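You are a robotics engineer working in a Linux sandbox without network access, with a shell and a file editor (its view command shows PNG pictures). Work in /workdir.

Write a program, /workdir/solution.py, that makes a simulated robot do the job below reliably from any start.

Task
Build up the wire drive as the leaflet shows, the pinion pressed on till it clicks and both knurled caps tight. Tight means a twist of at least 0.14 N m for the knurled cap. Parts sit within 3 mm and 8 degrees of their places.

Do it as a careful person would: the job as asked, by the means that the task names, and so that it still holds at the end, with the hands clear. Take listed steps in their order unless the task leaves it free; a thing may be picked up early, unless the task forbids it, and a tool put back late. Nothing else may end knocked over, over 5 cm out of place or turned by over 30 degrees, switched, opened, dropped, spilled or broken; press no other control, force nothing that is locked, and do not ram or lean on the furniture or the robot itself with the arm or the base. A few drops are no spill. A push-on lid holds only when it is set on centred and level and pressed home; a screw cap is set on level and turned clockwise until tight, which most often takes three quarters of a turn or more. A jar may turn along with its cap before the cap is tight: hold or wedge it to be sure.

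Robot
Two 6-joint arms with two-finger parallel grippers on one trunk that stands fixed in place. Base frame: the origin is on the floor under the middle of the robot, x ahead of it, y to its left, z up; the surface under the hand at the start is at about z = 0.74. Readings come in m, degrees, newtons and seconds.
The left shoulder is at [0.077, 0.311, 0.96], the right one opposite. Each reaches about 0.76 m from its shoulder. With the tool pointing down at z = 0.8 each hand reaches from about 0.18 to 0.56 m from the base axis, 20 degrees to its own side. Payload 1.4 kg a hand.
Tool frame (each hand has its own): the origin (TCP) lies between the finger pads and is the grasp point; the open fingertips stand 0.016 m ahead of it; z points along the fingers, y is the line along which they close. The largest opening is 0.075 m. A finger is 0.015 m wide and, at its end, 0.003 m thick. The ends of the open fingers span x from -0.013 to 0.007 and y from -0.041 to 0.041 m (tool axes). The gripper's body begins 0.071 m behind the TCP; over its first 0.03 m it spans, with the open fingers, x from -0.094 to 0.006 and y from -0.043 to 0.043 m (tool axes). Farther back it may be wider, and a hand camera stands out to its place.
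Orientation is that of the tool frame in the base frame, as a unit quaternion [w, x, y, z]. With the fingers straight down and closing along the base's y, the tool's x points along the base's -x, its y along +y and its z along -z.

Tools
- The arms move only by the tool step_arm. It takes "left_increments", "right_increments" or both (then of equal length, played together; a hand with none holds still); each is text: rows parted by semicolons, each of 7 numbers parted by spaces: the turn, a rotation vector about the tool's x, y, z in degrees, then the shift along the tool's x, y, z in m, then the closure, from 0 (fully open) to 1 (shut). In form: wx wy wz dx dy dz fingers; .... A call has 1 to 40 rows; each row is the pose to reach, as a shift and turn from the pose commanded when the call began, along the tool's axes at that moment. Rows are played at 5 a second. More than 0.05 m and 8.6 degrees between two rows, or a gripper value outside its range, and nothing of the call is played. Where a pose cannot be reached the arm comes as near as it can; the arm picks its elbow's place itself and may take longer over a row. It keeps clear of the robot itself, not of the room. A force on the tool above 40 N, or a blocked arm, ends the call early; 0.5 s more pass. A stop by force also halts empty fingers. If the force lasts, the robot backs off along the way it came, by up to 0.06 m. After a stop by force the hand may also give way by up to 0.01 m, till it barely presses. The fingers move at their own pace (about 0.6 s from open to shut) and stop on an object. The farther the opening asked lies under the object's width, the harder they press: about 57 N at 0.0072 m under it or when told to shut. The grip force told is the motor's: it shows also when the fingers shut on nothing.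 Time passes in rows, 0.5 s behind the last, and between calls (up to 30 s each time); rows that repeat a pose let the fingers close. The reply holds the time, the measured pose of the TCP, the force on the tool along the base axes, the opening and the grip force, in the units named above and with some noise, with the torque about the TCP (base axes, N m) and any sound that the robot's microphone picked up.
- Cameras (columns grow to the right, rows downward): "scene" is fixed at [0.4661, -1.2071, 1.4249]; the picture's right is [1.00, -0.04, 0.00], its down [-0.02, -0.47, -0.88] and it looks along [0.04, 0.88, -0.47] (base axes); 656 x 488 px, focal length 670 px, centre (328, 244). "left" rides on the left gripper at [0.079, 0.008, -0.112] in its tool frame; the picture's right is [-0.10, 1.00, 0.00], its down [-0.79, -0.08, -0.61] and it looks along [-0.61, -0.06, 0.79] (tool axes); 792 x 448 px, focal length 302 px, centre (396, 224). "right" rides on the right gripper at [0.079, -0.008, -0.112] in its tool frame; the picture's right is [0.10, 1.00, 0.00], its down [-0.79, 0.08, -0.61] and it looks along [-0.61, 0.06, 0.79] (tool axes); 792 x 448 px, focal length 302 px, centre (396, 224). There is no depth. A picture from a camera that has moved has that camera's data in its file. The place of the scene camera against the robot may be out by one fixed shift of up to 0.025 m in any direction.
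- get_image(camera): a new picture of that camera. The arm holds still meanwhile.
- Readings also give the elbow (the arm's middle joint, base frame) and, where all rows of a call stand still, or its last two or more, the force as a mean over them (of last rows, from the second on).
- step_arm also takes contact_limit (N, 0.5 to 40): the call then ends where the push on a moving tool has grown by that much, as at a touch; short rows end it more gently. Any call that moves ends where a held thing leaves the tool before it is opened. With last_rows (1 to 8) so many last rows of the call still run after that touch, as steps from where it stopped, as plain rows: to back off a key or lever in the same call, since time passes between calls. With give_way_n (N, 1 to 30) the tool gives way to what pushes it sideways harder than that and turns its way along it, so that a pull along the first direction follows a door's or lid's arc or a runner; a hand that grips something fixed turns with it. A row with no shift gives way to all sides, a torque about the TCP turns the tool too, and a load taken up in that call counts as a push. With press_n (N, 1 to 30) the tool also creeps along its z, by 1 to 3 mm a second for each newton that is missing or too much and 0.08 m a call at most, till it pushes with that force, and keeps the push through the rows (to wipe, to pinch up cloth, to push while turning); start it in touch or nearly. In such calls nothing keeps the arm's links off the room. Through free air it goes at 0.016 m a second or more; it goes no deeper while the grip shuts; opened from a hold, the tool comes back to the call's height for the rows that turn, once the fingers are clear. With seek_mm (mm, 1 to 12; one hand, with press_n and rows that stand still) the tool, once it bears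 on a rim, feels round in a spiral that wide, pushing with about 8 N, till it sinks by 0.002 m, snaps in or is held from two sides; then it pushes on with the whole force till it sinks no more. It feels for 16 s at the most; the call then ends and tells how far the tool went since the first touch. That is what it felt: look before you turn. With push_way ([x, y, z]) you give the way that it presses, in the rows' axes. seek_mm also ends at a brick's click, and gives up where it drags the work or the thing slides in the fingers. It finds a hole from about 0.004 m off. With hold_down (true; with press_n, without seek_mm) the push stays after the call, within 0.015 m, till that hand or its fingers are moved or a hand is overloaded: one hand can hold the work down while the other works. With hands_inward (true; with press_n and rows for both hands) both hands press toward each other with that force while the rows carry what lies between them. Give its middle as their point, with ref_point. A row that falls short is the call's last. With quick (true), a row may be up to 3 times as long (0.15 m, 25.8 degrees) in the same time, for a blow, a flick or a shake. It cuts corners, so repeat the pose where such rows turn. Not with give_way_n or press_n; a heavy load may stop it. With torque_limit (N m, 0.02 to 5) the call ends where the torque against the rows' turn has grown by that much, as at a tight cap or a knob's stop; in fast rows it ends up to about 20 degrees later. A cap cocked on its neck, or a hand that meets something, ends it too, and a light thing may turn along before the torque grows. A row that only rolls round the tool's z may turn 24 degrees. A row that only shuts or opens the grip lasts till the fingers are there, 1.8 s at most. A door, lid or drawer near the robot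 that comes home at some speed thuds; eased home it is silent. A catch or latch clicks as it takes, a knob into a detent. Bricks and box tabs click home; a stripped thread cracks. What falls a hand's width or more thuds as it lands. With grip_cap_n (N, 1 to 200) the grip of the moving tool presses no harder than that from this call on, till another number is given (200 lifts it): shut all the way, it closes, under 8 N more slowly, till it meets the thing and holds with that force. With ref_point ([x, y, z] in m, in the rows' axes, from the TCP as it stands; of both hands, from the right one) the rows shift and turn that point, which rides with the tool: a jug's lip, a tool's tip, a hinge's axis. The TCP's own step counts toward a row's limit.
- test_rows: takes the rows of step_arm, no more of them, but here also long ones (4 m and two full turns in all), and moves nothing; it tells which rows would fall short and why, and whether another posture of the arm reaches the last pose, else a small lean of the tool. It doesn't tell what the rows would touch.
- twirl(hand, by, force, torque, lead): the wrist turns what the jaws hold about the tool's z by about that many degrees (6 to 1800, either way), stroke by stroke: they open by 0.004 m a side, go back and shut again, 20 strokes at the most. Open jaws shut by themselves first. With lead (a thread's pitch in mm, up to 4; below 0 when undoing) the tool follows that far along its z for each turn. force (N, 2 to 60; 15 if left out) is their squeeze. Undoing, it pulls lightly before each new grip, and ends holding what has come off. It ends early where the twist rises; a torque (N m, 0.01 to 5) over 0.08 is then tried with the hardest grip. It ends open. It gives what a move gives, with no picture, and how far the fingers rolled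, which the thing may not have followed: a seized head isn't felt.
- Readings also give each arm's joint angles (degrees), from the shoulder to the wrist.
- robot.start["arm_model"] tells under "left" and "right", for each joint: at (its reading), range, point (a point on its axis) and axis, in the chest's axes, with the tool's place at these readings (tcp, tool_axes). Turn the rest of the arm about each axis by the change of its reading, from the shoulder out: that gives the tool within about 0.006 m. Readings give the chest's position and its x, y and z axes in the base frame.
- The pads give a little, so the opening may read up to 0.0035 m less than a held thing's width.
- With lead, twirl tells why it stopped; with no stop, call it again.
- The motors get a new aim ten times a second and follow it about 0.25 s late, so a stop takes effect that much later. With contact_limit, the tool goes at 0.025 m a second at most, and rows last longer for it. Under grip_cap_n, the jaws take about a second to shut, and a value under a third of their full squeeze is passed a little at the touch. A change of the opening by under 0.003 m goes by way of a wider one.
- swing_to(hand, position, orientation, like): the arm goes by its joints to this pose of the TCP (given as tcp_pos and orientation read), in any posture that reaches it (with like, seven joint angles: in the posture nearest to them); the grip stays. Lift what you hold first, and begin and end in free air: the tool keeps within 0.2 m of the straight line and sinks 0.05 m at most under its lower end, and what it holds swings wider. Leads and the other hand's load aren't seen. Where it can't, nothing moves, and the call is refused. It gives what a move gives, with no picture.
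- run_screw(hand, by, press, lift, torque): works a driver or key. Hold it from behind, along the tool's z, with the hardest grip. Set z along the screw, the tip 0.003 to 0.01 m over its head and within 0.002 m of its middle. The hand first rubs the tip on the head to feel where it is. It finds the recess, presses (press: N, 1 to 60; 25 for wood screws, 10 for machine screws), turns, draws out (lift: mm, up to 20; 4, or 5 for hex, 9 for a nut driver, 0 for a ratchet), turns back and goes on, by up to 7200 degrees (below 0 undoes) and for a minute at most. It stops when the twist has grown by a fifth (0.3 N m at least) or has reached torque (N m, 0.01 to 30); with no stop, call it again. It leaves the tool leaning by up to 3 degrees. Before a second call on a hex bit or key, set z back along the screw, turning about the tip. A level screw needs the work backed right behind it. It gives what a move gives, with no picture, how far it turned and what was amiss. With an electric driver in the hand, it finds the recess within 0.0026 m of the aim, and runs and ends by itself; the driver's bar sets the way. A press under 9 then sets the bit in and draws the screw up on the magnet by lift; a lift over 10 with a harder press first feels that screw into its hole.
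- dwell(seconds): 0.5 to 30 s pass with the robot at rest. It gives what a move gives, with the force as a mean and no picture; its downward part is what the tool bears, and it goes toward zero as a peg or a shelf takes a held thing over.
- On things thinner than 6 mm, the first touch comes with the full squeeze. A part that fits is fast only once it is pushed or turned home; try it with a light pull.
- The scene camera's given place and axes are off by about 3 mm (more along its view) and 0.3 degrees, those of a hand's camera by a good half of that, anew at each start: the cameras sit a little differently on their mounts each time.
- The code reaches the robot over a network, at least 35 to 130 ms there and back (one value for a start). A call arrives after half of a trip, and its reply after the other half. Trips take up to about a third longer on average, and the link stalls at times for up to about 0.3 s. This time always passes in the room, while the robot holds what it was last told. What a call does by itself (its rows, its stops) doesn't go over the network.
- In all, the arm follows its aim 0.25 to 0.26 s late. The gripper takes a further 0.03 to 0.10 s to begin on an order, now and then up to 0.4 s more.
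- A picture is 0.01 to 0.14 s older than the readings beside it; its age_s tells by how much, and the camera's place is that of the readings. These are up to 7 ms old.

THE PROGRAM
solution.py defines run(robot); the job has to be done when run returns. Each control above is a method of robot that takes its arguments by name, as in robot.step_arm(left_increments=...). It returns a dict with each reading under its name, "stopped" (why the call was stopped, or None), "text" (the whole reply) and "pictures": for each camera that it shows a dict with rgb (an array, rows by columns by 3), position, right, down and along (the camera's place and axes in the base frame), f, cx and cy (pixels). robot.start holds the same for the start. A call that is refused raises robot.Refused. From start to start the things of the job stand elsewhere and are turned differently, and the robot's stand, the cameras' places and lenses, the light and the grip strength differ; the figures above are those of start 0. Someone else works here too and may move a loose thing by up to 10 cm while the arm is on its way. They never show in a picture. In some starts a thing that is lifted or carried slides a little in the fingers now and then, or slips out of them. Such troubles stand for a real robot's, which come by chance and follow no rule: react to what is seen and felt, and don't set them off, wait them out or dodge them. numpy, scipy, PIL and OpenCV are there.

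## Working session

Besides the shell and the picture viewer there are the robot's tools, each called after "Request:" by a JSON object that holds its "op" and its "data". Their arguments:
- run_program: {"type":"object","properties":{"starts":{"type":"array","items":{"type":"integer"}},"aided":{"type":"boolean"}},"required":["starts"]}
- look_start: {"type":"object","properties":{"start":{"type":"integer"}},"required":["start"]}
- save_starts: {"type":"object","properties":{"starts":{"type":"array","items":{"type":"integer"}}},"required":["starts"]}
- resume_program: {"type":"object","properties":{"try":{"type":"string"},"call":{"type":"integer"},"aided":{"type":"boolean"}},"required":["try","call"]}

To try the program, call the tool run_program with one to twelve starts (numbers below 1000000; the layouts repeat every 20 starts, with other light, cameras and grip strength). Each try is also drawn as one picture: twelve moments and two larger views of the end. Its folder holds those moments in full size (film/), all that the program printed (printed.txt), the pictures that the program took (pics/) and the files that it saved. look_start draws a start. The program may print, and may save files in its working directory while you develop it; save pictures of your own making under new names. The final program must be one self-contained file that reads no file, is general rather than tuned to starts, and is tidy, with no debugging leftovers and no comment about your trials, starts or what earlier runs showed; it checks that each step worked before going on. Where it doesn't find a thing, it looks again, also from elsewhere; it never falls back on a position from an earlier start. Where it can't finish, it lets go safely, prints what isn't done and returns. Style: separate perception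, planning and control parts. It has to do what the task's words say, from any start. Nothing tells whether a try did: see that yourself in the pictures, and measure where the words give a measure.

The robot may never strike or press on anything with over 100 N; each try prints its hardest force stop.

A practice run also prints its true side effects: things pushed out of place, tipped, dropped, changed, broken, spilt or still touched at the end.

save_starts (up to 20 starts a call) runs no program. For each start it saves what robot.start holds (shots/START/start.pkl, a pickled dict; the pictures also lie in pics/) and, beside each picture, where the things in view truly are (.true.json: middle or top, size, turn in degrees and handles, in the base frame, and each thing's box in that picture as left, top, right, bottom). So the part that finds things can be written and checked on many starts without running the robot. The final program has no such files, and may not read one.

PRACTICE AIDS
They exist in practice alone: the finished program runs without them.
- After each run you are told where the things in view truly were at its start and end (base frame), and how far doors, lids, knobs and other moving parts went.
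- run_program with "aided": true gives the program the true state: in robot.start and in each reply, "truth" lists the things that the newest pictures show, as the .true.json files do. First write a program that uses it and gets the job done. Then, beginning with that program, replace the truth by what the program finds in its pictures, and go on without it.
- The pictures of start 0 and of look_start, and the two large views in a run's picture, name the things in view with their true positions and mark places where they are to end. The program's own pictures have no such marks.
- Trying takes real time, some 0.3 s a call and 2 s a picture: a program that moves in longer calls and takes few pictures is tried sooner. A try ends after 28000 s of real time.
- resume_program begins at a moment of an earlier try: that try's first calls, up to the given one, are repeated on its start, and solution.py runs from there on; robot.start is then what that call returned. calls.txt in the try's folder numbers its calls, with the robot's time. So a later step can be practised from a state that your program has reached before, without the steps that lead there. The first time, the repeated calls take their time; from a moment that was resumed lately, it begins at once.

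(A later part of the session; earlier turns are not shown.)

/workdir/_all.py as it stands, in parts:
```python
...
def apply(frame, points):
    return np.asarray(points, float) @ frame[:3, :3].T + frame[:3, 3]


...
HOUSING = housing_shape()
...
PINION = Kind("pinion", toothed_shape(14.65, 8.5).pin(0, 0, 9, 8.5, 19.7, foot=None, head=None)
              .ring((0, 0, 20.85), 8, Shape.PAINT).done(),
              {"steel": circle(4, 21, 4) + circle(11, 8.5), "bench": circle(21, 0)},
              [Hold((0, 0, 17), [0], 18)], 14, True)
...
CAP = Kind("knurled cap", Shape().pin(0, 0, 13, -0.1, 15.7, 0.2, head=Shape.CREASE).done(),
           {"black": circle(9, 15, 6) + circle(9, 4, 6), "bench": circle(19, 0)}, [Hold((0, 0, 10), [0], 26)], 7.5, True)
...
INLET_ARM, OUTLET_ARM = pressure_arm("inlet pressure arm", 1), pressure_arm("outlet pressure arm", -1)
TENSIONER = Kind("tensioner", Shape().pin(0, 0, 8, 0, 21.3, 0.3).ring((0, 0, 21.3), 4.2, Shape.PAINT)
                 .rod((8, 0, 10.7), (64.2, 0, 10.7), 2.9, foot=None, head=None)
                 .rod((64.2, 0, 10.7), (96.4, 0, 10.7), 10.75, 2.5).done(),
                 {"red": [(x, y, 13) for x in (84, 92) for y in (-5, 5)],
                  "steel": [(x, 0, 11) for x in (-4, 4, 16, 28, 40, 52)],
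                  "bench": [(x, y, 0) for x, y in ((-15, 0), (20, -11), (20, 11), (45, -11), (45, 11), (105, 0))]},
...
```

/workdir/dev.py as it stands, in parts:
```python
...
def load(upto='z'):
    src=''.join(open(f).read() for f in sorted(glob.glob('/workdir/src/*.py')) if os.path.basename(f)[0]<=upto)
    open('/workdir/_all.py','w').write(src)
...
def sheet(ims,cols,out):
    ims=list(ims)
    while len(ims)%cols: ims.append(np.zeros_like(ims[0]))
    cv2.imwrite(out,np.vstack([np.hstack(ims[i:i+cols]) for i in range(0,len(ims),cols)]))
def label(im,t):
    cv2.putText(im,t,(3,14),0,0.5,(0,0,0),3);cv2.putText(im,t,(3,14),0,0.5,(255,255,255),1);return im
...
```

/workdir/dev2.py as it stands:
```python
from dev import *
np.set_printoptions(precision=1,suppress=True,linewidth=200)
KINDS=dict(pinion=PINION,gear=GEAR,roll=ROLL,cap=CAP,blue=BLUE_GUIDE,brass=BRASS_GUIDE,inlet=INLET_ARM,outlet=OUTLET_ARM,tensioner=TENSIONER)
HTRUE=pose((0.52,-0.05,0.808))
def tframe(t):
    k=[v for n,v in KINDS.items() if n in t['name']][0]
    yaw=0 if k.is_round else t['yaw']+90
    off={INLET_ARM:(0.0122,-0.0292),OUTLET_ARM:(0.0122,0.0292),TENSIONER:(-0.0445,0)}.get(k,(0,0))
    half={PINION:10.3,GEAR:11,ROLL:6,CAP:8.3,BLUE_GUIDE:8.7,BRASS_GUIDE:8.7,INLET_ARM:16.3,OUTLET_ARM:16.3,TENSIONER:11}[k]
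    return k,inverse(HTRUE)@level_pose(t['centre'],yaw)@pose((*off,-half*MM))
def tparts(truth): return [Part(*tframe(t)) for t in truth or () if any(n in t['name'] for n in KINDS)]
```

```bash
cd /workdir; cat src/h_*.py src/i_*.py; cat kv.py dev.py
```

```text
# ----------------------------------------------------------------------------
# Control: one arm with its gripper and camera. Its poses are calibrated ones.
# ----------------------------------------------------------------------------

class Trouble(Exception):
    """A step did not go as planned."""


def camera_pose(picture):
    axes = np.transpose([picture["right"], picture["down"], picture["along"]])
    return pose(picture["position"], Rotation.from_matrix(axes).as_matrix())


class Hand:
    ROW_TURN, MOST_ROWS = 7.5, 40

    def __init__(self, robot, side, calibration):
        self.robot, self.side, self.calibration = robot, side, calibration
        self.chain = calibration.chains[side]
        self.sign = 1 if side == "left" else -1
        self.opening, self.load, self.held = FULL_OPENING, None, None
        self.note(robot.start)
        picture = robot.start["pictures"][side]
        self.stated_mount = self.mount = inverse(self.reading) @ camera_pose(picture)
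        self.find_fingers(picture)

    def note(self, reply):
        w, x, y, z = reply[self.side + "_orientation"]
        self.angles = np.radians(reply[self.side + "_joint angles"])[Chain.USED]
        self.note_pose(pose(reply[self.side + "_tcp_pos"], Rotation.from_quat([x, y, z, w]).as_matrix()))
        self.gap, self.force = reply[self.side + "_finger_gap"], np.array(reply[self.side + "_force"])
        self.torque = np.array(reply[self.side + "_wrist_torque"])
        self.stopped, self.text = reply["stopped"], reply["text"]

    def note_pose(self, reading):
        self.reading = reading
        self.angles = self.chain.solve([reading], self.angles)[0][0]

    @property
    def tool(self):
        return self.calibration.tool(self.side, self.angles)[0]

    def find_fingers(self, picture):
        """Corrects the camera's place on the gripper by where the fingers show in its picture."""
        doubt = carried(spread(1.5, 0.05), inverse(self.stated_mount))
        fit = search_shape(View(picture, self.stated_mount), finger_pair(self.gap), [np.eye(4)], doubt)
        if fit.score > 0.7:
            self.mount = inverse(fit.frame) @ self.stated_mount
        return fit.score > 0.7

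    def photograph(self):
        picture = self.robot.get_image(camera=self.side)["pictures"][self.side]
        self.note_pose(camera_pose(picture) @ inverse(self.stated_mount))
        return picture

    def view_of(self, picture, things=()):
        """The picture just taken, with the hand and these (shape, pose) as its screens."""
        tool = self.tool
        screens = fingers_at(tool, self.gap) + [(PALM, tool)] + list(things)
        return View(picture, tool @ self.mount, [(shape, frame, 1.2 * MM) for shape, frame in screens])

    def bodies(self, tool):
        held = [(self.load.kind.shape, tool @ self.held)] if self.load else []
        return hand_at(tool, max(self.gap, self.opening)) + held

    def play(self, readings, **options):
        """Sends the arm through these poses of its readings, one a row. The rows are steps
        from where the arm is, so whatever it lags behind its command is made up for."""
        origin, closure = self.reading, np.clip(1 - self.opening / FULL_OPENING, 0, 1)
        for first in range(0, len(readings), self.MOST_ROWS):
            batch = readings[first:first + self.MOST_ROWS]
            steps = [step_between(origin, reading) for reading in batch]
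            rows = ";".join(" ".join(f"{v:.5f}" for v in (*np.degrees(s[3:]), *s[:3], closure)) for s in steps)
            self.note(self.robot.step_arm(**{self.side + "_increments": rows}, **options))
            origin = batch[-1]
            log('   ', self.side[0], 'rows', len(batch), options or '', 'miss', mm(self.reading[:3, 3] - origin[:3, 3]), 'F', self.force, 'T', self.torque, 'gap %.1f' % (self.gap * 1e3), self.stopped or '', extra(self.text)) #D
            if self.stopped:
                break
        return not self.stopped

    def follow(self, postures, pace=35 * MM, rest=0, **options):
        """Moves along straight lines in joint space, `pace` a row at most, easing in and out."""
        corners = np.vstack([self.angles, postures])
        fine = np.vstack([np.linspace(a, b, 20, endpoint=False) for a, b in zip(corners, corners[1:])] + [corners[-1]])
        tools = self.chain.tool(fine)
        moves = np.array([distance_between(a, b) for a, b in zip(tools, tools[1:])])
        progress = np.r_[0, np.cumsum(np.maximum(moves[:, 0] / pace, moves[:, 1] / self.ROW_TURN))]
        count = max(1, int(np.ceil(progress[-1])))
        lengths = np.ones(count) if count < 3 else np.r_[0.4, np.ones(count - 1), 0.45, 0.15]
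        marks = np.cumsum(lengths) / lengths.sum() * progress[-1]
        rows = self.chain.tool(np.transpose([np.interp(marks, progress, joint) for joint in fine.T]))
        return self.play(list(rows) + [rows[-1]] * rest, **options)

    def line(self, *targets, pace=10 * MM, turn_pace=6.0, rest=0, **options):
        """Moves the tool along straight lines through the targets."""
        tools = [self.tool]
        for target in targets:
            start = tools[-1]
            length, angle = distance_between(start, target)
            count = max(1, int(np.ceil(max(length / pace, angle / turn_pace))))
            tools += [blend(start, target, (k + 1) / count) for k in range(count)]
        postures, reached = self.calibration.readings_for(self.side, tools[1:], self.angles)
        if not reached.all():
            raise Trouble("a pose is out of reach")
        rows = list(self.chain.tool(postures))
        return self.play(rows + [rows[-1]] * rest, **options)

    def settle(self, target, tolerance=0.8 * MM, tries=3):
        for _ in range(tries):
            length, angle = distance_between(self.tool, target)
            if length < tolerance and angle < 0.8:
                break
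            self.line(target)

    def set_opening(self, opening, **options):
        self.opening = opening
        self.play([self.reading], **options)


# ----------------------------------------------------------------------------
# The job: survey the bench, then fetch and fit each part in the leaflet's order
# ----------------------------------------------------------------------------

# Poses of the left hand, mirrored for the right: position, yaw and tilt.
PARKING = ((0.25, 0.46, 1.0), 20, 0)
LOOKOUTS = [((0.36, 0.10, 0.99), -15, 5), ((0.42, 0.01, 0.89), -35, 30), ((0.53, 0.13, 0.93), -70, 18),
            ((0.50, 0.24, 0.96), 0, 22), ((0.36, 0.29, 0.98), 0, 0), ((0.52, 0.33, 0.87), -25, 35)]
MIDLINE = -0.05


class Part:
    def __init__(self, kind, frame):
        self.kind, self.frame = kind, frame


class Job:
    def __init__(self, robot):
        self.calibration = Calibration({side: Chain(robot.start, side) for side in ("left", "right")})
        self.hands = {side: Hand(robot, side, self.calibration) for side in ("right", "left")}
        self.planner = Planner(self.calibration)
        self.loose, self.fitted, self.holders, self.active = [], [], [], None

    # What stands where. Parts' poses are kept in the housing's frame.

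    def place_of(self, part):
        return self.calibration.housing @ part.frame

    def things(self, without=None, housing=None):
        housing = self.calibration.housing if housing is None else housing
        parts = [(part.kind.shape, housing @ part.frame) for part in self.loose + self.fitted if part is not without]
        return [(HOUSING, housing)] + [(HOLDER, housing @ frame) for frame in self.holders] + parts

    # Moving about

    def station(self, hand, position, yaw, tilt):
        x, y, z = position
        return pose((x, hand.sign * y, z), tool_rotation(hand.sign * yaw, tilt))

    def travel(self, hand, goal, rest=0):
        if self.active not in (None, hand):
            self.park(self.active)
        self.active = hand
        obstacles = [] if self.calibration.housing is None else self.things(hand.load)
        postures = self.planner.route(hand.side, hand.angles, goal, hand.bodies, obstacles)
        if postures is None:
            raise Trouble("there is no free path")
        if not hand.follow(postures, rest=rest):
            raise Trouble("the arm was stopped on its way: " + hand.stopped)

    def park(self, hand):
        self.travel(hand, self.station(hand, *PARKING))
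        self.active = None

    # Looking

    def observe(self, hand):
        """Takes a picture and refines the calibration by it. Returns the picture, and the
        housing's pose as this picture shows it."""
        picture, calibration = hand.photograph(), self.calibration
        tool = hand.tool
        if calibration.housing is None:
            fit = find_housing(hand.view_of(picture))
        else:
            view = hand.view_of(picture, self.things(hand.load)[1:] + hand.bodies(tool)[4:])
            doubt = calibration.doubt(hand.side, hand.angles, calibration.housing)
            fit = search_shape(view, HOUSING, [calibration.housing], 4 * doubt, 4)
        log('  housing %.2f %d' % (fit.score, fit.count), mmd(calibration.housing, fit.frame)) #D
        keep(hand, picture, self) #D
        if fit.score < 0.6 or fit.count < 60:
            return picture, calibration.housing
        calibration.add(hand.side, hand.angles, inverse(tool) @ fit.frame, fit.covariance)
        return picture, hand.tool @ inverse(tool) @ fit.frame

    def survey(self):
        sightings = []
        for hand in self.hands.values():
            pictures = []
            for position, yaw, tilt in LOOKOUTS:
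                self.travel(hand, shifted(self.station(hand, position, yaw, tilt), (0, MIDLINE * (hand.sign < 0), 0)), 1)
                pictures.append((self.observe(hand)[0], hand.angles))
            now = hand.angles
            for picture, hand.angles in pictures:
                palette = Palette(hand.view_of(picture, self.things()), self.calibration.bench())
                for kind in dict(STEPS):
                    for sighting in sight_parts(palette, kind):
                        sighting.frame = inverse(self.calibration.housing) @ sighting.frame
                        sightings.append(sighting)
            hand.angles = now
        for sighting in sorted(sightings, key=lambda s: -s.score):
            kind = sighting.kind
            wanted = sum(step[0] is kind for step in STEPS) - sum(part.kind is kind for part in self.loose)
            others = [(part.kind.shape, part.frame) for part in self.loose] + [(HOUSING, np.eye(4))]
            if wanted and sighting.score > 0.2 and clearance([(kind.shape, sighting.frame)], others) > 0:
                self.loose.append(Part(kind, sighting.frame))
                log('found', kind.name, '%.2f' % sighting.score, mm(sighting.frame[:3, 3] + (0.52, -0.05, 0.808)), round(yaw_of(sighting.frame))) #D
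        self.holders = [part.frame for part in self.loose if part.kind.rest]

    def locate(self, hand, part, reach):
        """The part's pose on the bench as the hand's camera shows it from close by."""
        picture, _ = self.observe(hand)
        view = hand.view_of(picture, self.things(part)[:1])
        kind, expected = part.kind, self.place_of(part)
        prior = level_pose((*expected[:2, 3], self.calibration.bench() + kind.rest), yaw_of(expected))
        fit = search_shape(view, kind.shape, [prior], spread((reach, reach, 1), (0.4, 0.4, reach)))
        sighting = Sighting(Palette(view, self.calibration.bench()), kind, fit)
        log('  locate %.2f %.2f %d' % (fit.score, sighting.colour, fit.count), mmd(prior, fit.frame)) #D
        if fit.score < 0.4:
            raise Trouble("the part is not where it was")
        part.frame = inverse(self.calibration.housing) @ fit.frame
        return fit.frame

    def measure_held(self, hand, picture, housing):
        """Finds where the held part sits in the fingers."""
        shape, prior = hand.load.kind.shape, hand.tool @ hand.held
        view = hand.view_of(picture)
        pinch = inverse(pose((0, 0, 0.01))) @ hand.held
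        steady = fit_shape([view], shape, prior, carried(spread((0.6, 0.6, 0.6), (0.7, 1, 1)), pinch), blurs=(2, 1.2, 0.8))
        slid = search_shape(view, shape, [prior], carried(spread((4, 0.7, 4), (1, 8, 3)), pinch))
        log('  held %.2f %.2f %d' % (steady.score, slid.score, steady.count), mmd(prior, steady.frame), mmd(prior, slid.frame)) #D
        fit = slid if slid.score > steady.score + 0.08 else steady
        hand.held = inverse(hand.tool) @ fit.frame

    # Handling

    def pick(self, hand, part, grip):
        hand.opening = FULL_OPENING
        self.travel(hand, backed_off(self.place_of(part) @ grip.tool, 45 * MM), 1)
        frame = self.locate(hand, part, 6)
        if part.kind.is_round:
            frame = level_pose(frame[:3, 3], yaw_of(self.calibration.housing))
        target = level_pose(frame[:3, 3], yaw_of(frame)) @ grip.tool
        hand.opening = grip.opening
        hand.line(backed_off(target, 18 * MM), pace=8 * MM, rest=1)
        hand.line(target, pace=5 * MM, contact_limit=15)
        hand.settle(target, 1.5 * MM, 2)
        log('  at grip', mmd(target, hand.tool)) #D
        hand.set_opening(0.0)
        log('  gripped', mmd(target, hand.tool)) #D
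        if abs(hand.gap - grip.hold.width + 1 * MM) > 3.5 * MM:
            raise Trouble("the fingers missed the part")
        hand.load, hand.held = part, inverse(hand.tool) @ frame
        hand.held[1, 3] = inverse(grip.tool)[1, 3]
        self.measure_held(hand, self.observe(hand)[0], None)
        hand.line(raised(hand.tool, 15 * MM), pace=6 * MM)

    def fit_part(self, hand, plan, seat):
        part, kind = hand.load, hand.load.kind
        local = seat @ plan.setting.tool @ inverse(plan.taking.tool)
        self.travel(hand, raised(self.calibration.housing @ local @ inverse(hand.held), kind.entry + 8 * MM), 1)
        for height in (4, 2.5):
            picture, housing = self.observe(hand)
            self.measure_held(hand, picture, housing)
            target = housing @ local @ inverse(hand.held)
            log('  hover', mmd(housing @ local, hand.tool @ hand.held)) #D
            hand.line(raised(target, kind.entry + height * MM))
            log('  aligned', mmd(housing @ local, hand.tool @ hand.held)) #D
        hand.line(raised(target, kind.entry - 4 * MM), pace=2 * MM, contact_limit=12)
        log('  entered', mmd(housing @ local, hand.tool @ hand.held)) #D
        if not hand.stopped:
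            hand.line(raised(target, -2 * MM), pace=4 * MM, contact_limit=12)
            log('  down', mmd(housing @ local, hand.tool @ hand.held)) #D
        down = [round(float(v), 4) for v in -hand.tool[2, :3]]
        if (hand.tool @ hand.held)[2, 3] - (housing @ local)[2, 3] > 2 * MM and kind is not CAP:
            hand.play([hand.reading] * 10, press_n=25 if kind is PINION else 10, seek_mm=3, push_way=down)
            log('  sought', mmd(housing @ local, hand.tool @ hand.held)) #D
        picture, housing = self.observe(hand)
        self.measure_held(hand, picture, housing)
        log('  seated', mmd(housing @ local, hand.tool @ hand.held)) #D
        hand.set_opening(plan.setting.opening)
        hand.load = None
        self.loose.remove(part)
        part.frame = seat
        self.fitted.append(part)
        hand.line(backed_off(hand.tool, 30 * MM), pace=8 * MM)

    def do_step(self, kind, seat):
        target = self.calibration.housing @ seat
        plans = [(self.planner.transfer(kind, self.place_of(part), target, kind.entry + 8 * MM, self.things(part)), part)
                 for part in self.loose if part.kind is kind]
        plans = [(plan, part) for plan, part in plans if plan]
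        if not plans:
            raise Trouble("no grip suits the part")
        plan, part = min(plans, key=lambda pair: pair[0].cost)
        log('STEP', kind.name, plan.side, plan.taking.tilt, plan.taking.yaw, plan.setting.yaw) #D
        hand = self.hands[plan.side]
        self.pick(hand, part, plan.taking)
        self.fit_part(hand, plan, seat)


def run(robot):
    job = Job(robot)
    job.survey()
    for kind, position in STEPS:
        try:
            job.do_step(kind, pose(np.array(position) * MM))
        except Trouble as trouble:
            log('TROUBLE', kind.name, trouble) #D
            if job.active.load:
                return
    job.park(job.active)
"""kv.py run n n n ... [-o overlay] : contact sheet of kept pictures, cropped round the fingers"""
from dev import *
KN={k.name:k for k,_ in STEPS}
def kload(run,n):
    return pickle.load(open(glob.glob(f'/workdir/runs/{run}')[0]+f'/k{int(n):03d}.pkl','rb'))
def kview(d,screens=True):
    T=d['tool'];return View(d['picture'],T@d['mount'],[(s,f,1.2*MM) for s,f in hand_at(T,d['gap'])[:3]] if screens else [])
if __name__=='__main__':
    a=sys.argv[1:];over='-o' in a;full='-f' in a;a=[x for x in a if x[0]!='-'];ims=[];run=None
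    for x in a:
        if '_' in x: run=x;continue
        d=kload(run,x);v=kview(d)
        items=[]
        if over:
            items=[(HOUSING,d['housing'])]+[(KN[n].shape,d['housing']@f) for n,f,_ in d['parts']]
            if d['load']: items.append((KN[d['load']].shape,d['tool']@d['held']))
        if full: im=draw(v,items,1)
        else:
            sc=3;im=draw(v,items,sc);c=v.project(apply(d['tool'],[0,0,0.018]));cx,cy=int((792-c[0])*sc),int((448-c[1])*sc)
            im=im[max(cy-230,0):max(cy-230,0)+480,cx-320:cx+320].copy()
        ims.append(label(im,f'{run} {x}'))
    sheet(ims,min(2,len(ims)),'/workdir/v/a.png')
import glob,pickle,sys,os,time
def load(upto='z'):
    src=''.join(open(f).read() for f in sorted(glob.glob('/workdir/src/*.py')) if os.path.basename(f)[0]<=upto)
    open('/workdir/_all.py','w').write(src)
load(os.environ.get('UPTO','z'))
from _all import *
def campose(p):
    return pose(p['position'],Rotation.from_matrix(np.array([p['right'],p['down'],p['along']]).T).as_matrix())
def tcp(r,h):
    q=r[h+'_orientation'];return pose(r[h+'_tcp_pos'],Rotation.from_quat([*q[1:],q[0]]).as_matrix())
def draw(view,items,sc=2,crop=None,size=None):
    im=cv2.resize(view.rgb[:,:,::-1],None,fx=sc,fy=sc,interpolation=cv2.INTER_CUBIC)
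    allp=[]
    for sh,fr in items:
        pr=EdgeProbe(view,sh,fr)
        if len(pr.points)<1: continue
        pr.search(4);m,w=pr.match(fr,1.5);w=w/np.maximum(pr.weight,1e-6)
        for u,ww in zip(pr.pixels,w):
            cv2.circle(im,tuple(np.round(((u+.5)*sc-.5)*8).astype(int)),7,(0,255,0) if ww>0.5 else (0,255,255) if ww>0.2 else (0,0,255),-1,cv2.LINE_AA,3)
        allp.append(pr.pixels)
    if crop is not None and allp:
        P=(allp[0] if crop=='first' else np.vstack(allp))*sc;c=(P.min(0)+P.max(0))/2;h=(P.max(0)-P.min(0))/2+8*sc
        h=np.array(size)*max(h/np.array(size))
        M=np.array([[-2*h[0]/size[0],0,c[0]+h[0]],[0,-2*h[1]/size[1],c[1]+h[1]]])
        return cv2.warpAffine(im,M,size,flags=cv2.INTER_LINEAR|cv2.WARP_INVERSE_MAP)
    return im[::-1,::-1].copy()
def sheet(ims,cols,out):
    ims=list(ims)
    while len(ims)%cols: ims.append(np.zeros_like(ims[0]))
    cv2.imwrite(out,np.vstack([np.hstack(ims[i:i+cols]) for i in range(0,len(ims),cols)]))
def label(im,t):
    cv2.putText(im,t,(3,14),0,0.5,(0,0,0),3);cv2.putText(im,t,(3,14),0,0.5,(255,255,255),1);return im
def refine(build,P,obs,fixed=(),rounds=6,sig=2.0,blurs=(2,1.5,1,1,0.8,0.8,0.8,0.8),key=lambda o:()):
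    """obs: list of [view,frame,prior,cov]"""
    keys=[k for k in P if k not in fixed];P=dict(P);P0=dict(P)
    for it in range(rounds):
        B_={}
        for kk in set(map(key,obs)):
          sh=build(P,*kk);alts=[]
          for k in keys:
            for e in (0.002,-0.002,0.0003):
                a=build({**P,k:P[k]+e},*kk)
                if len(a.points)==len(sh.points):break
            else: print('bad',k);a=sh
            alts.append((a,e))
          B_[kk]=sh,alts
        H=np.eye(len(keys))/sig**2;g=np.array([P0[k]-P[k] for k in keys])/sig**2;sc=[]
        for o in obs:
            sh,alts=B_[key(o)]
            f=fit_shape([o[0]],sh,o[2],o[3],o[1],(1.5,blurs[it]));o[1]=f.frame;sc.append(f.score)
            pr=EdgeProbe(o[0],sh,o[1])
            if len(pr.points)<10:continue
            pr.search(9);m,w=pr.match(o[1],blurs[it]);J=pr.jacobian(o[1]);eye=apply(inverse(o[1]),o[0].camera[:3,3])
            B=np.array([np.sum((a.edges(eye)[0][pr.index]-pr.points)*J[:,:3],1)/e for a,e in alts]).T
            B[np.abs(B)>50]=0
            A=(J.T*w)@J+np.linalg.inv(o[3]);C=(J.T*w)@B
            H+=(B.T*w)@B-C.T@np.linalg.solve(A,C);g+=(B.T*w)@m-C.T@np.linalg.solve(A,(J.T*w)@m+np.linalg.inv(o[3])@step_between(o[1],o[2]))
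        d=np.linalg.solve(H,g)
        for k,x in zip(keys,d):P[k]+=x
    print('score',np.round(np.mean(sc),3),np.round(np.min(sc),3))
    return {k:round(float(v),2) for k,v in P.items()}
```

View /workdir/start0/pics/000_scene.png

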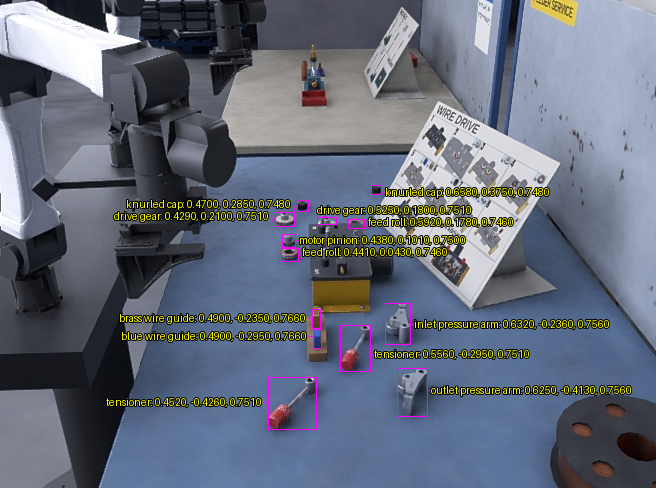

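```bash
cd /workdir; export OMP_NUM_THREADS=1 OPENBLAS_NUM_THREADS=1 UPTO=g; (timeout 550 python t3.py 0 1 2 3 4 5 6 7 8 9 > t3a.out 2>&1 &) ; sleep 2; timeout 550 python t3.py 10 11 12 13 14 15 16 17 18 19 > t3b.out 2>&1; sleep 5; cat t3a.out t3b.out
```

```text
0 11s pinp:r h0 y0 t20 c4 | drig:l h0 y0 t25 c5 | drig:l h0 y0 t35 c7 | feer:r h0 y0 t30 c6 | feer:l h0 y0 t35 c7 | blug:r h0 y0 t35 c9 | brag:r h1 y0 t20 c12 | knuc:l h0 y0 t25 c5 | knuc:l h0 y0 t35 c7 | inla:r h2 y42 t30 c14 | outa:r h0 y0 t30 c14 | tent:r h1 y40 t25 c16 | tent:r h1 y30 t8 c14
1 10s pinp:r h0 y0 t-10 c7 | drig:l h0 y0 t25 c5 | drig:l h0 y0 t35 c7 | feer:l h0 y0 t25 c6 | feer:l h0 y0 t35 c7 | blug:r h0 y0 t35 c9 | brag:r h1 y0 t20 c12 | knuc:l h0 y0 t25 c5 | knuc:l h0 y0 t35 c7 | inla:r h2 y42 t30 c13 | outa:r h0 y0 t30 c14 | tent:r h0 y0 t35 c11 | tent:r h1 y60 t8 c12
2 10s pinp:r h0 y0 t25 c5 | drig:l h0 y0 t25 c5 | drig:l h0 y0 t35 c7 | feer:l h0 y0 t25 c6 | feer:l h0 y0 t35 c7 | blug:r h0 y0 t35 c9 | brag:r h1 y0 t20 c12 | knuc:l h0 y0 t25 c5 | knuc:l h0 y0 t35 c7 | outa:r h0 y0 t44 c22 | tent:r h0 y0 t35 c12 | tent:r h1 y60 t25 c17
3 10s pinp:r h0 y0 t20 c5 | drig:l h0 y0 t25 c5 | drig:r h0 y0 t30 c6 | feer:l h0 y0 t25 c6 | feer:l h0 y0 t35 c7 | blug:r h0 y0 t35 c9 | brag:r h1 y0 t20 c12 | knuc:l h0 y0 t25 c5 | knuc:l h0 y0 t35 c7 | inla:r h2 y42 t30 c15 | outa:r h0 y0 t44 c25 | tent:r h0 y0 t35 c12 | tent:r h0 y0 t20 c13
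4 12s pinp:r h0 y0 t25 c5 | drig:l h0 y0 t25 c5 | drig:l h0 y0 t35 c7 | feer:l h0 y0 t25 c6 | feer:l h0 y0 t35 c7 | blug:r h0 y0 t35 c9 | brag:r h1 y0 t20 c12 | knuc:l h0 y0 t25 c5 | knuc:l h0 y0 t35 c7 | inla:NONE (0/10 relay NONE) | outa:r h0 y0 t25 c13 | tent:r h0 y0 t35 c12 | tent:r h1 y60 t20 c14
5 14s pinp:NONE (0/16 relay NONE) | drig:r h0 y0 t25 c5 | drig:l h0 y0 t35 c7 | feer:l h0 y0 t30 c7 | feer:l h0 y0 t35 c8 | blug:r h0 y0 t35 c9 | brag:r h1 y0 t20 c12 | knuc:l h0 y0 t25 c5 | knuc:l h0 y0 t40 c11 | inla:r h0 y0 t35 c15 | outa:r h0 y0 t25 c13 | tent:r h0 y0 t35 c12 | tent:r h0 y0 t25 c9
6 11s pinp:l h0 y0 t25 c5 | drig:l h0 y0 t25 c5 | drig:l h0 y0 t35 c7 | feer:r h0 y0 t20 c4 | feer:l h0 y0 t35 c7 | blug:r h0 y0 t35 c9 | brag:r h1 y0 t20 c12 | knuc:l h0 y0 t25 c5 | knuc:l h0 y0 t35 c7 | inla:r h0 y0 t44 c22 | outa:r h0 y0 t25 c13 | tent:r h0 y0 t35 c12 | tent:r h1 y60 t14 c13
7 9s pinp:r h0 y0 t20 c4 | drig:r h0 y0 t25 c5 | drig:l h0 y0 t35 c7 | feer:l h0 y0 t25 c6 | feer:l h0 y0 t35 c7 | blug:r h0 y0 t35 c9 | brag:r h1 y0 t20 c12 | knuc:l h0 y0 t30 c6 | knuc:l h0 y0 t35 c7 | inla:r h2 y42 t30 c14 | outa:r h0 y0 t44 c22 | tent:r h0 y0 t35 c12 | tent:r h1 y60 t8 c12
8 9s pinp:r h0 y0 t20 c4 | drig:l h0 y0 t25 c5 | drig:l h0 y0 t35 c7 | feer:r h0 y0 t20 c5 | feer:l h0 y0 t35 c7 | blug:r h0 y0 t35 c9 | brag:r h1 y0 t20 c12 | knuc:l h0 y0 t25 c5 | knuc:l h0 y0 t35 c7 | inla:r h2 y42 t40 c24 | outa:r h1 y78 t35 c12 | tent:r h0 y0 t35 c12 | tent:r h0 y0 t25 c9
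9 9s pinp:l h0 y0 t25 c5 | drig:r h0 y0 t20 c5 | drig:l h0 y0 t35 c7 | feer:l h0 y0 t25 c6 | feer:l h0 y0 t35 c7 | blug:r h0 y0 t35 c9 | brag:r h1 y0 t20 c12 | knuc:l h0 y0 t25 c5 | knuc:l h0 y0 t35 c7 | inla:r h0 y0 t35 c15 | outa:r h0 y0 t25 c13 | tent:r h0 y0 t35 c12 | tent:r h1 y60 t8 c12
10 12s pinp:l h0 y0 t25 c5 | drig:r h0 y0 t20 c5 | drig:l h0 y0 t35 c7 | feer:l h0 y0 t30 c7 | feer:l h0 y0 t35 c14 | blug:r h0 y0 t35 c9 | brag:r h1 y0 t20 c12 | knuc:l h0 y0 t25 c5 | knuc:l h0 y0 t35 c7 | inla:r h2 y42 t40 c24 | outa:r h0 y0 t35 c19 | tent:r h0 y0 t35 c12 | tent:r h1 y60 t8 c12
11 12s pinp:l h0 y0 t25 c5 | drig:r h0 y0 t20 c5 | drig:l h0 y0 t35 c7 | feer:l h0 y0 t25 c6 | feer:l h0 y0 t35 c7 | blug:r h0 y0 t35 c9 | brag:r h1 y0 t20 c12 | knuc:l h0 y0 t25 c5 | knuc:l h0 y0 t35 c7 | inla:r h2 y42 t30 c14 | outa:r h0 y0 t30 c14 | tent:r h0 y0 t35 c12 | tent:r h0 y0 t25 c9
12 11s pinp:l h0 y0 t25 c5 | drig:r h0 y0 t20 c5 | drig:l h0 y0 t35 c7 | feer:l h0 y0 t25 c6 | feer:l h0 y0 t35 c7 | blug:r h0 y0 t35 c9 | brag:r h1 y0 t20 c12 | knuc:l h0 y0 t25 c5 | knuc:l h0 y0 t40 c11 | inla:r h0 y0 t35 c21 | outa:r h0 y0 t30 c15 | tent:r h0 y0 t35 c11 | tent:r h0 y0 t25 c9
13 10s pinp:r h0 y0 t20 c4 | drig:l h0 y0 t25 c5 | drig:l h0 y0 t35 c7 | feer:l h0 y0 t25 c6 | feer:l h0 y0 t35 c7 | blug:r h0 y0 t35 c9 | brag:r h1 y0 t20 c12 | knuc:l h0 y0 t25 c5 | knuc:l h0 y0 t35 c7 | inla:r h2 y42 t30 c15 | outa:NONE (0/9 relay NONE) | tent:r h0 y0 t35 c11 | tent:r h1 y60 t8 c12
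14 11s pinp:l h0 y0 t25 c5 | drig:r h0 y0 t25 c5 | drig:l h0 y0 t35 c7 | feer:r h0 y0 t20 c4 | feer:l h0 y0 t35 c7 | blug:r h0 y0 t35 c9 | brag:r h1 y0 t20 c12 | knuc:l h0 y0 t25 c5 | knuc:l h0 y0 t35 c10 | inla:r h0 y0 t35 c15 | outa:r h0 y0 t25 c13 | tent:r h0 y0 t35 c12 | tent:r h0 y0 t20 c12
15 10s pinp:l h0 y0 t25 c5 | drig:l h0 y0 t25 c5 | drig:l h0 y0 t35 c7 | feer:r h0 y0 t20 c4 | feer:l h0 y0 t35 c7 | blug:r h0 y0 t35 c9 | brag:r h1 y0 t20 c12 | knuc:l h0 y0 t25 c5 | knuc:l h0 y0 t35 c7 | inla:r h2 y42 t30 c17 | outa:r h1 y78 t35 c12 | tent:r h0 y0 t35 c12 | tent:r h1 y60 t8 c12
16 12s pinp:r h0 y0 t25 c5 | drig:l h0 y0 t25 c5 | drig:r h0 y0 t30 c6 | feer:l h0 y0 t25 c6 | feer:l h0 y0 t35 c7 | blug:r h0 y0 t35 c9 | brag:r h1 y0 t20 c12 | knuc:l h0 y0 t25 c5 | knuc:l h0 y0 t35 c7 | inla:r h0 y0 t35 c15 | outa:r h0 y0 t40 c20 | tent:r h0 y0 t35 c11 | tent:r h0 y0 t25 c9
17 8s pinp:r h0 y0 t14 c3 | drig:r h0 y0 t25 c5 | drig:l h0 y0 t35 c7 | feer:l h0 y0 t35 c8 | blug:r h0 y0 t35 c9 | brag:r h2 y-90 t-10 c11 | knuc:l h0 y0 t25 c5 | knuc:l h0 y0 t35 c7 | inla:r h2 y42 t30 c13 | outa:r h0 y0 t25 c13 | tent:r h0 y0 t35 c12 | tent:r h0 y0 t20 c11
18 10s pinp:r h0 y0 t14 c3 | drig:r h0 y0 t20 c5 | drig:l h0 y0 t35 c7 | feer:l h0 y0 t25 c6 | feer:l h0 y0 t35 c7 | blug:r h0 y0 t35 c9 | brag:r h1 y0 t20 c12 | knuc:l h0 y0 t25 c5 | knuc:l h0 y0 t35 c7 | inla:r h0 y0 t35 c15 | outa:NONE (0/9 relay NONE) | tent:r h0 y0 t35 c12 | tent:r h0 y0 t25 c9
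19 12s pinp:NONE (0/16 relay NONE) | drig:r h0 y0 t25 c5 | drig:r h0 y0 t30 c6 | feer:l h0 y0 t25 c6 | feer:l h0 y0 t35 c9 | blug:r h0 y0 t35 c9 | brag:r h1 y0 t20 c12 | knuc:l h0 y0 t25 c5 | knuc:l h0 y0 t35 c7 | inla:r h0 y0 t35 c15 | outa:r h0 y0 t40 c19 | tent:r h0 y0 t35 c12 | tent:r h0 y0 t25 c9
```

```bash
cd /workdir; export OMP_NUM_THREADS=1 OPENBLAS_NUM_THREADS=1 UPTO=g; cat > lay.py <<'E'
from dev2 import *
L=pickle.load(open('layouts.pkl','rb'))
ims=[]
for n in range(20):
    im=np.full((250,420,3),255,np.uint8)
    def px(p): return np.c_[(0.5-p[:,1])*400,(0.32-p[:,0])*400].astype(np.int32)
    for sh,fr in [(HOUSING,np.eye(4))]+[(p.kind.shape,p.frame) for p in tparts(L[n])]:
        for s in sh.solids: cv2.fillConvexPoly(im,cv2.convexHull(px(apply(fr,s[3]))),(90,90,90) if sh is HOUSING else (0,0,200) if sh is TENSIONER.shape else (200,0,0) if sh in(INLET_ARM.shape,OUTLET_ARM.shape) else (0,150,0) if sh is PINION.shape else (0,0,0) if sh is CAP.shape else (0,160,220))
    cv2.rectangle(im,(0,0),(419,249),(0,0,0));ims.append(label(im,str(n)))
sheet(ims,4,'v/a.png')
print([t['name'] for t in L[0]])
for n in range(20): print(n,[(t['name'][:6],t['centre'][:2],t['yaw']) for t in L[n] if 'arm' in t['name'] or 'leaf' in t['name'] or 'pinion' in t['name']])
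E
python lay.py
```

```text
['brass wire guide', 'blue wire guide', 'drive gear', 'feed roll', 'inlet pressure arm', 'tensioner', 'drive gear', 'feed roll', 'outlet pressure arm', 'tensioner', 'motor pinion', 'knurled cap', 'knurled cap']
0 [('inlet ', [0.632, -0.236], -100.0), ('outlet', [0.625, -0.413], -111.0), ('motor ', [0.438, 0.101], -95.0)]
1 [('inlet ', [0.616, -0.212], -116.0), ('outlet', [0.638, -0.321], -77.0), ('motor ', [0.458, 0.014], -67.0)]
2 [('outlet', [0.705, -0.311], -93.0), ('motor ', [0.443, 0.12], -124.0)]
3 [('inlet ', [0.572, -0.27], -77.0), ('outlet', [0.708, -0.339], -70.0), ('motor ', [0.435, 0.119], -95.0)]
4 [('inlet ', [0.627, -0.138], -92.0), ('outlet', [0.576, -0.292], -74.0), ('motor ', [0.417, 0.144], -121.0)]
5 [('inlet ', [0.571, -0.249], -83.0), ('outlet', [0.602, -0.399], -86.0), ('motor ', [0.611, 0.026], -116.0)]
6 [('inlet ', [0.701, -0.213], -90.0), ('outlet', [0.579, -0.265], -65.0), ('motor ', [0.468, 0.142], -129.0)]
7 [('inlet ', [0.599, -0.241], -96.0), ('outlet', [0.711, -0.331], -88.0), ('motor ', [0.405, 0.116], -98.0)]
8 [('inlet ', [0.702, -0.264], -117.0), ('outlet', [0.603, -0.289], -128.0), ('motor ', [0.438, 0.107], -126.0)]
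9 [('inlet ', [0.62, -0.231], -78.0), ('outlet', [0.621, -0.387], -81.0), ('motor ', [0.491, 0.146], -53.0)]
10 [('inlet ', [0.695, -0.234], -116.0), ('outlet', [0.669, -0.4], -76.0), ('motor ', [0.574, 0.18], -102.0)]
11 [('inlet ', [0.592, -0.271], -102.0), ('outlet', [0.637, -0.399], -116.0), ('motor ', [0.477, 0.116], -107.0)]
12 [('inlet ', [0.636, -0.182], -81.0), ('outlet', [0.632, -0.38], -55.0), ('motor ', [0.476, 0.138], -63.0)]
13 [('inlet ', [0.595, -0.269], -72.0), ('outlet', [0.736, -0.371], -120.0), ('motor ', [0.442, 0.081], -114.0)]
14 [('inlet ', [0.568, -0.249], -82.0), ('outlet', [0.603, -0.381], -83.0), ('motor ', [0.497, 0.147], -77.0)]
15 [('inlet ', [0.645, -0.157], -95.0), ('outlet', [0.612, -0.273], -104.0), ('motor ', [0.455, 0.144], -100.0)]
16 [('inlet ', [0.646, -0.258], -95.0), ('outlet', [0.68, -0.376], -66.0), ('motor ', [0.457, 0.127], -77.0)]
17 [('inlet ', [0.569, -0.274], -117.0), ('outlet', [0.604, -0.379], -82.0), ('motor ', [0.383, 0.037], -94.0)]
18 [('inlet ', [0.597, -0.263], -79.0), ('outlet', [0.724, -0.369], -103.0), ('motor ', [0.401, 0.016], -88.0)]
19 [('inlet ', [0.61, -0.256], -77.0), ('outlet', [0.679, -0.388], -82.0), ('motor ', [0.615, 0.018], -85.0)]
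```

View /workdir/v/a.png

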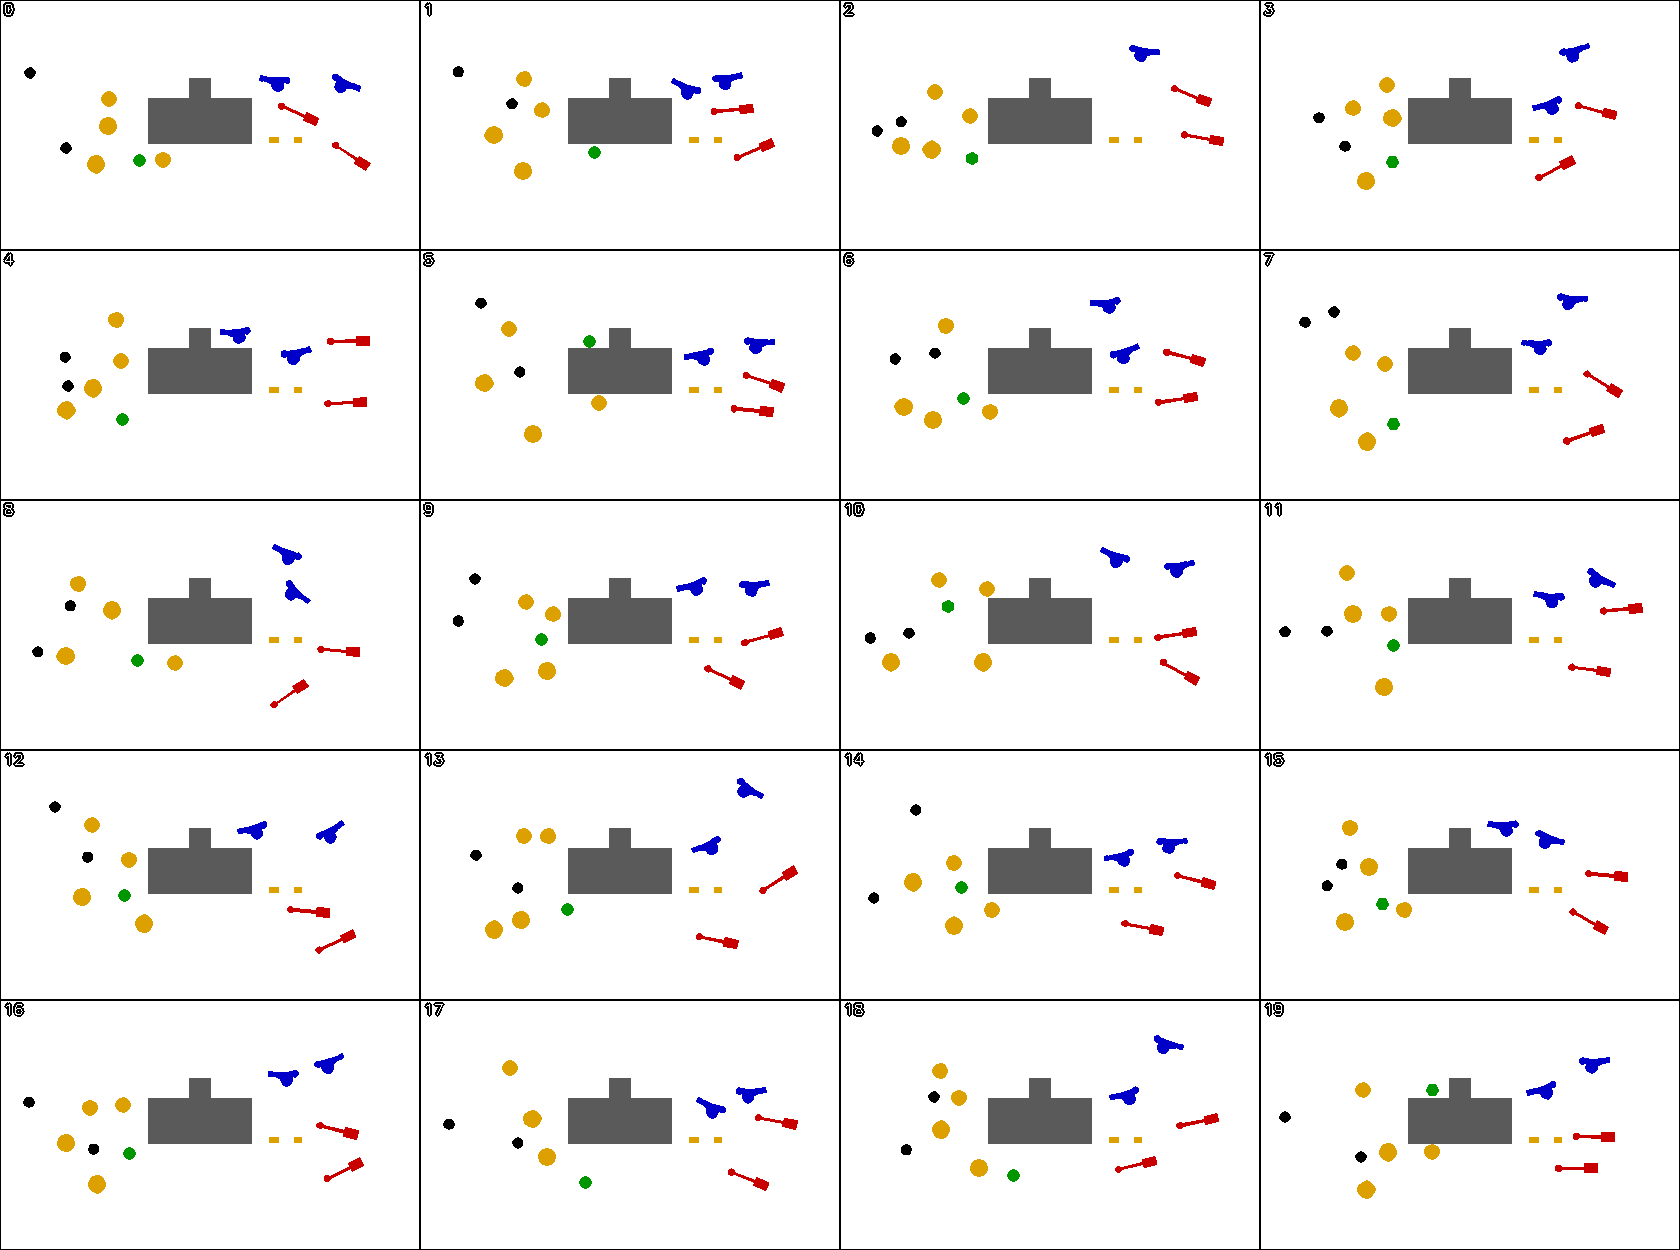

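```bash
cd /workdir; cat runs/*/log.txt runs/*/printed.txt 2>/dev/null | grep -i -E "stop|measured|row's|heard|left the" | sed -E 's/.*gap [0-9.]+ //' | sed -E 's/[0-9]+(\.[0-9]+)?/N/g' | sort | uniq -c | sort -rn | head -30 | cut -c1-520; cat exp_fric.py; ls runs
```

```text
    208  time_s: N ## stops so far: N, the hardest at N N
      7  time_s: N ## the left tool went since the first touch: [N, N, -N] ## stops so far: N, the hardest at N N
      7  time_s: N ## the left tool went since the first touch: [-N, N, -N] ## stops so far: N, the hardest at N N
      6  time_s: N ## the left tool went since the first touch: [-N, -N, -N] ## stops so far: N, the hardest at N N
      5 stopped in row N (right hand): it sank and bears again, or is held from two sides; the commanded pose is now the measured one time_s: N ## the right tool went since the first touch: [N, N, -N] ## stops so far: N, the hardest at N N
      4  time_s: N ## the right tool went since the first touch: [N, N, -N] ## stops so far: N, the hardest at N N
      4  time_s: N ## the right tool went since the first touch: [-N, N, N] ## stops so far: N, the hardest at N N
      4  time_s: N ## the right tool went since the first touch: [-N, N, -N] ## stops so far: N, the hardest at N N
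      4  time_s: N ## left hand out of reach, approached as far as the arm can: row N (row N: the arm can't take that pose from this posture; short by N m and N degrees) ## stops so far: N, the hardest at N N
      3 stopped in row N (right hand): the force on the tool changed by as much as was asked; the commanded pose now lies on the row's line, as far along as the tool got right joints allow a turn about the tool's z of: [N, -N] ## stopped in row N (right hand): the force on the tool changed by as much as was asked; the commanded pose now lies on the row's line, as far along as the tool got
      3 stopped in row N (right hand): it sank and bears again, or is held from two sides; the commanded pose is now the measured one time_s: N ## the right tool went since the first touch: [N, N, -N]
      2 stopped in row N (left hand): the force on the tool changed by as much as was asked; the commanded pose now lies on the row's line, as far along as the tool got left joints allow a turn about the tool's z of: [N, -N] ## stopped in row N (left hand): the force on the tool changed by as much as was asked; the commanded pose now lies on the row's line, as far along as the tool got
      2 stopped in row N (left hand): it sank and bears again, or is held from two sides; the commanded pose is now the measured one time_s: N ## the left tool went since the first touch: [N, -N, -N]
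      2  time_s: N ## the left tool went since the first touch: [N, -N, -N] ## stops so far: N, the hardest at N N
      2  time_s: N ## the left tool went since the first touch: [-N, N, N] ## stops so far: N, the hardest at N N
      2  time_s: N ## heard: pop
      1 stopped in row N (right hand): the held thing left the tool; the commanded pose is now the measured one time_s: N ## heard: thud ## stops so far: N, the hardest at N N
      1 stopped in row N (right hand): the held thing left the tool; the commanded pose is now the measured one time_s: N ## heard: thud
      1 stopped in row N (right hand): the force on the tool passed its limit at N N (the readings are from after the stop); the commanded pose is now the measured one time_s: N ## stops so far: N, the hardest at N N
      1 stopped in row N (right hand): it sank and bears again, or is held from two sides; the commanded pose is now the measured one time_s: N ## the right tool went since the first touch: [N, -N, -N] ## stops so far: N, the hardest at N N
      1 stopped in row N (right hand): it sank and bears again, or is held from two sides; the commanded pose is now the measured one time_s: N ## the right tool went since the first touch: [-N, N, -N] ## stops so far: N, the hardest at N N
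      1 stopped in row N (left hand): the held thing left the tool; the commanded pose is now the measured one time_s: N ## stops so far: N, the hardest at N N
      1 stopped in row N (left hand): the force on the tool passed its limit at N N (the readings are from after the stop); the commanded pose is now the measured one time_s: N ## stops so far: N, the hardest at N N
      1 stopped in row N (left hand): it sank and bears again, or is held from two sides; the commanded pose is now the measured one time_s: N ## the left tool went since the first touch: [-N, N, -N] ## heard: snap
      1 stopped in row N (left hand): it sank and bears again, or is held from two sides; the commanded pose is now the measured one time_s: N ## the left tool went since the first touch: [-N, N, -N]
      1 stopped in row N (left hand): it sank and bears again, or is held from two sides; the commanded pose is now the measured one time_s: N ## the left tool went since the first touch: [-N, -N, -N] ## stops so far: N, the hardest at N N
      1 stopped in row N (left hand): it sank and bears again, or is held from two sides; the commanded pose is now the measured one time_s: N ## the left tool went since the first touch: [-N, -N, -N] ## heard: snap
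      1 dict_keys(['stopped', 'text', 'time_s', 'left_tcp_pos', 'left_orientation', 'left_force', 'left_wrist_torque', 'left_finger_gap', 'left_grasp_force', 'left_joint angles', 'left_elbow', 'right_tcp_pos', 'right_orientation', 'right_force', 'right_wrist_torque', 'right_finger_gap', 'right_grasp_force', 'right_joint angles', 'right_elbow', "right joints allow a turn about the tool's z of", 'chest position', 'chest axes', 'truth', 'pictures'])
      1 dict_keys(['stopped', 'text', 'taken', 'truth', 'pictures'])
      1 TROUBLE tensioner the arm was stopped on its way: stopped in row N (right hand): the held thing left the tool; the commanded pose is now the measured one
def run(robot):
    cal=Calibration({s:Chain(robot.start,s) for s in ('left','right')})
    H={s:Hand(robot,s,cal) for s in ('left','right')}
    cmd={s:H[s].reading for s in H};qc={s:H[s].angles for s in H};data=[]
    def go(tag,Q,g=1,**o):
        a={}
        for s in Q:
            T=H[s].chain.tool(np.array(Q[s]))
            a[s+'_increments']=';'.join(' '.join('%.6f'%v for v in (*np.degrees(x[3:]),*x[:3],g)) for x in (step_between(cmd[s],t) for t in T))
            cmd[s]=T[-1];qc[s]=Q[s][-1]
        r=robot.step_arm(**a,**o)
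        for s in H: H[s].note(r)
        data.append(dict(tag=tag,t=r['time_s'],text=r['text'],**{s:dict(qc=qc[s],rows=Q.get(s),q=H[s].angles,F=H[s].force,T=H[s].torque) for s in H}))
    def ik(s,p,yaw,tilt): return H[s].chain.solve([pose(p,tool_rotation(yaw,tilt))])[0][0]
    q0={'right':ik('right',(0.52,-0.06,0.90),30,25),'left':ik('left',(0.55,0.3,0.88),0,30)}
    go('up',{s:np.linspace(qc[s],ik(s,(0.4,0.3*H[s].sign,0.98),0,15),15)[1:] for s in H})
    go('go',{s:np.linspace(qc[s],q0[s],15)[1:] for s in H})
    for i in range(2): go('hold',{s:[qc[s]] for s in H})
    for j in range(6):
        for d in (0.6,0.03,0.06,0.1,0.2,-0.03,-0.03,-0.06,-0.1,-0.2,-0.6,0,0.3,-0.3):
            go('j%d'%j,{s:[qc[s]+np.radians(d)*np.eye(6)[j]] for s in H})
    rng=np.random.default_rng(0)
    for i in range(60):
        sc=rng.choice([0.05,0.15,0.5]);n=rng.choice([1,1,3])
        go('rand',{s:np.linspace(qc[s],qc[s]+0.15*(q0[s]-qc[s])+np.radians(rng.normal(size=6)*sc),n+1)[1:] for s in H})
        if i%10==0: go('hold',{s:[qc[s]] for s in H})
    for i in range(12):
        off=rng.normal(size=3)*(0.0015,0.0015,0)
        for z in (12,8,4,0,-4):
            go('z%d'%z,{'right':[ik('right',off+(0.52,-0.06,0.90+z*1e-3),30,25)],'left':[ik('left',off+(0.55,0.3,0.88+z*1e-3),0,30)]})
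    go('to',{'left':[ik('left',(0.55,0.3,z),0,30) for z in np.arange(0.87,0.775,-0.01)]})
    for z in np.arange(0.775,0.72,-0.002):
        go('press',{'left':[ik('left',(0.55,0.3,z),0,30)]})
        if H['left'].force[2]>24:break
    for z in np.arange(z+0.002,z+0.03,0.002):
        go('lift',{'left':[ik('left',(0.55,0.3,z),0,30)]})
    pickle.dump((data,cal.chains),open('fric.pkl','wb')) if 0 else pickle.dump((data,robot.start),open('fric.pkl','wb'))
002_start1
003_start0
004_start0
005_start0
005_start10
005_start6
006_start0
007_start0
008_start0
009_start10
009_start13
009_start15
009_start18
009_start19
009_start2
009_start4
009_start5
009_start6
009_start7
009_start9
010_start0
010_start6
011_start0
011_start6
012_start1
012_start11
012_start3
012_start9
013_start1
013_start14
```

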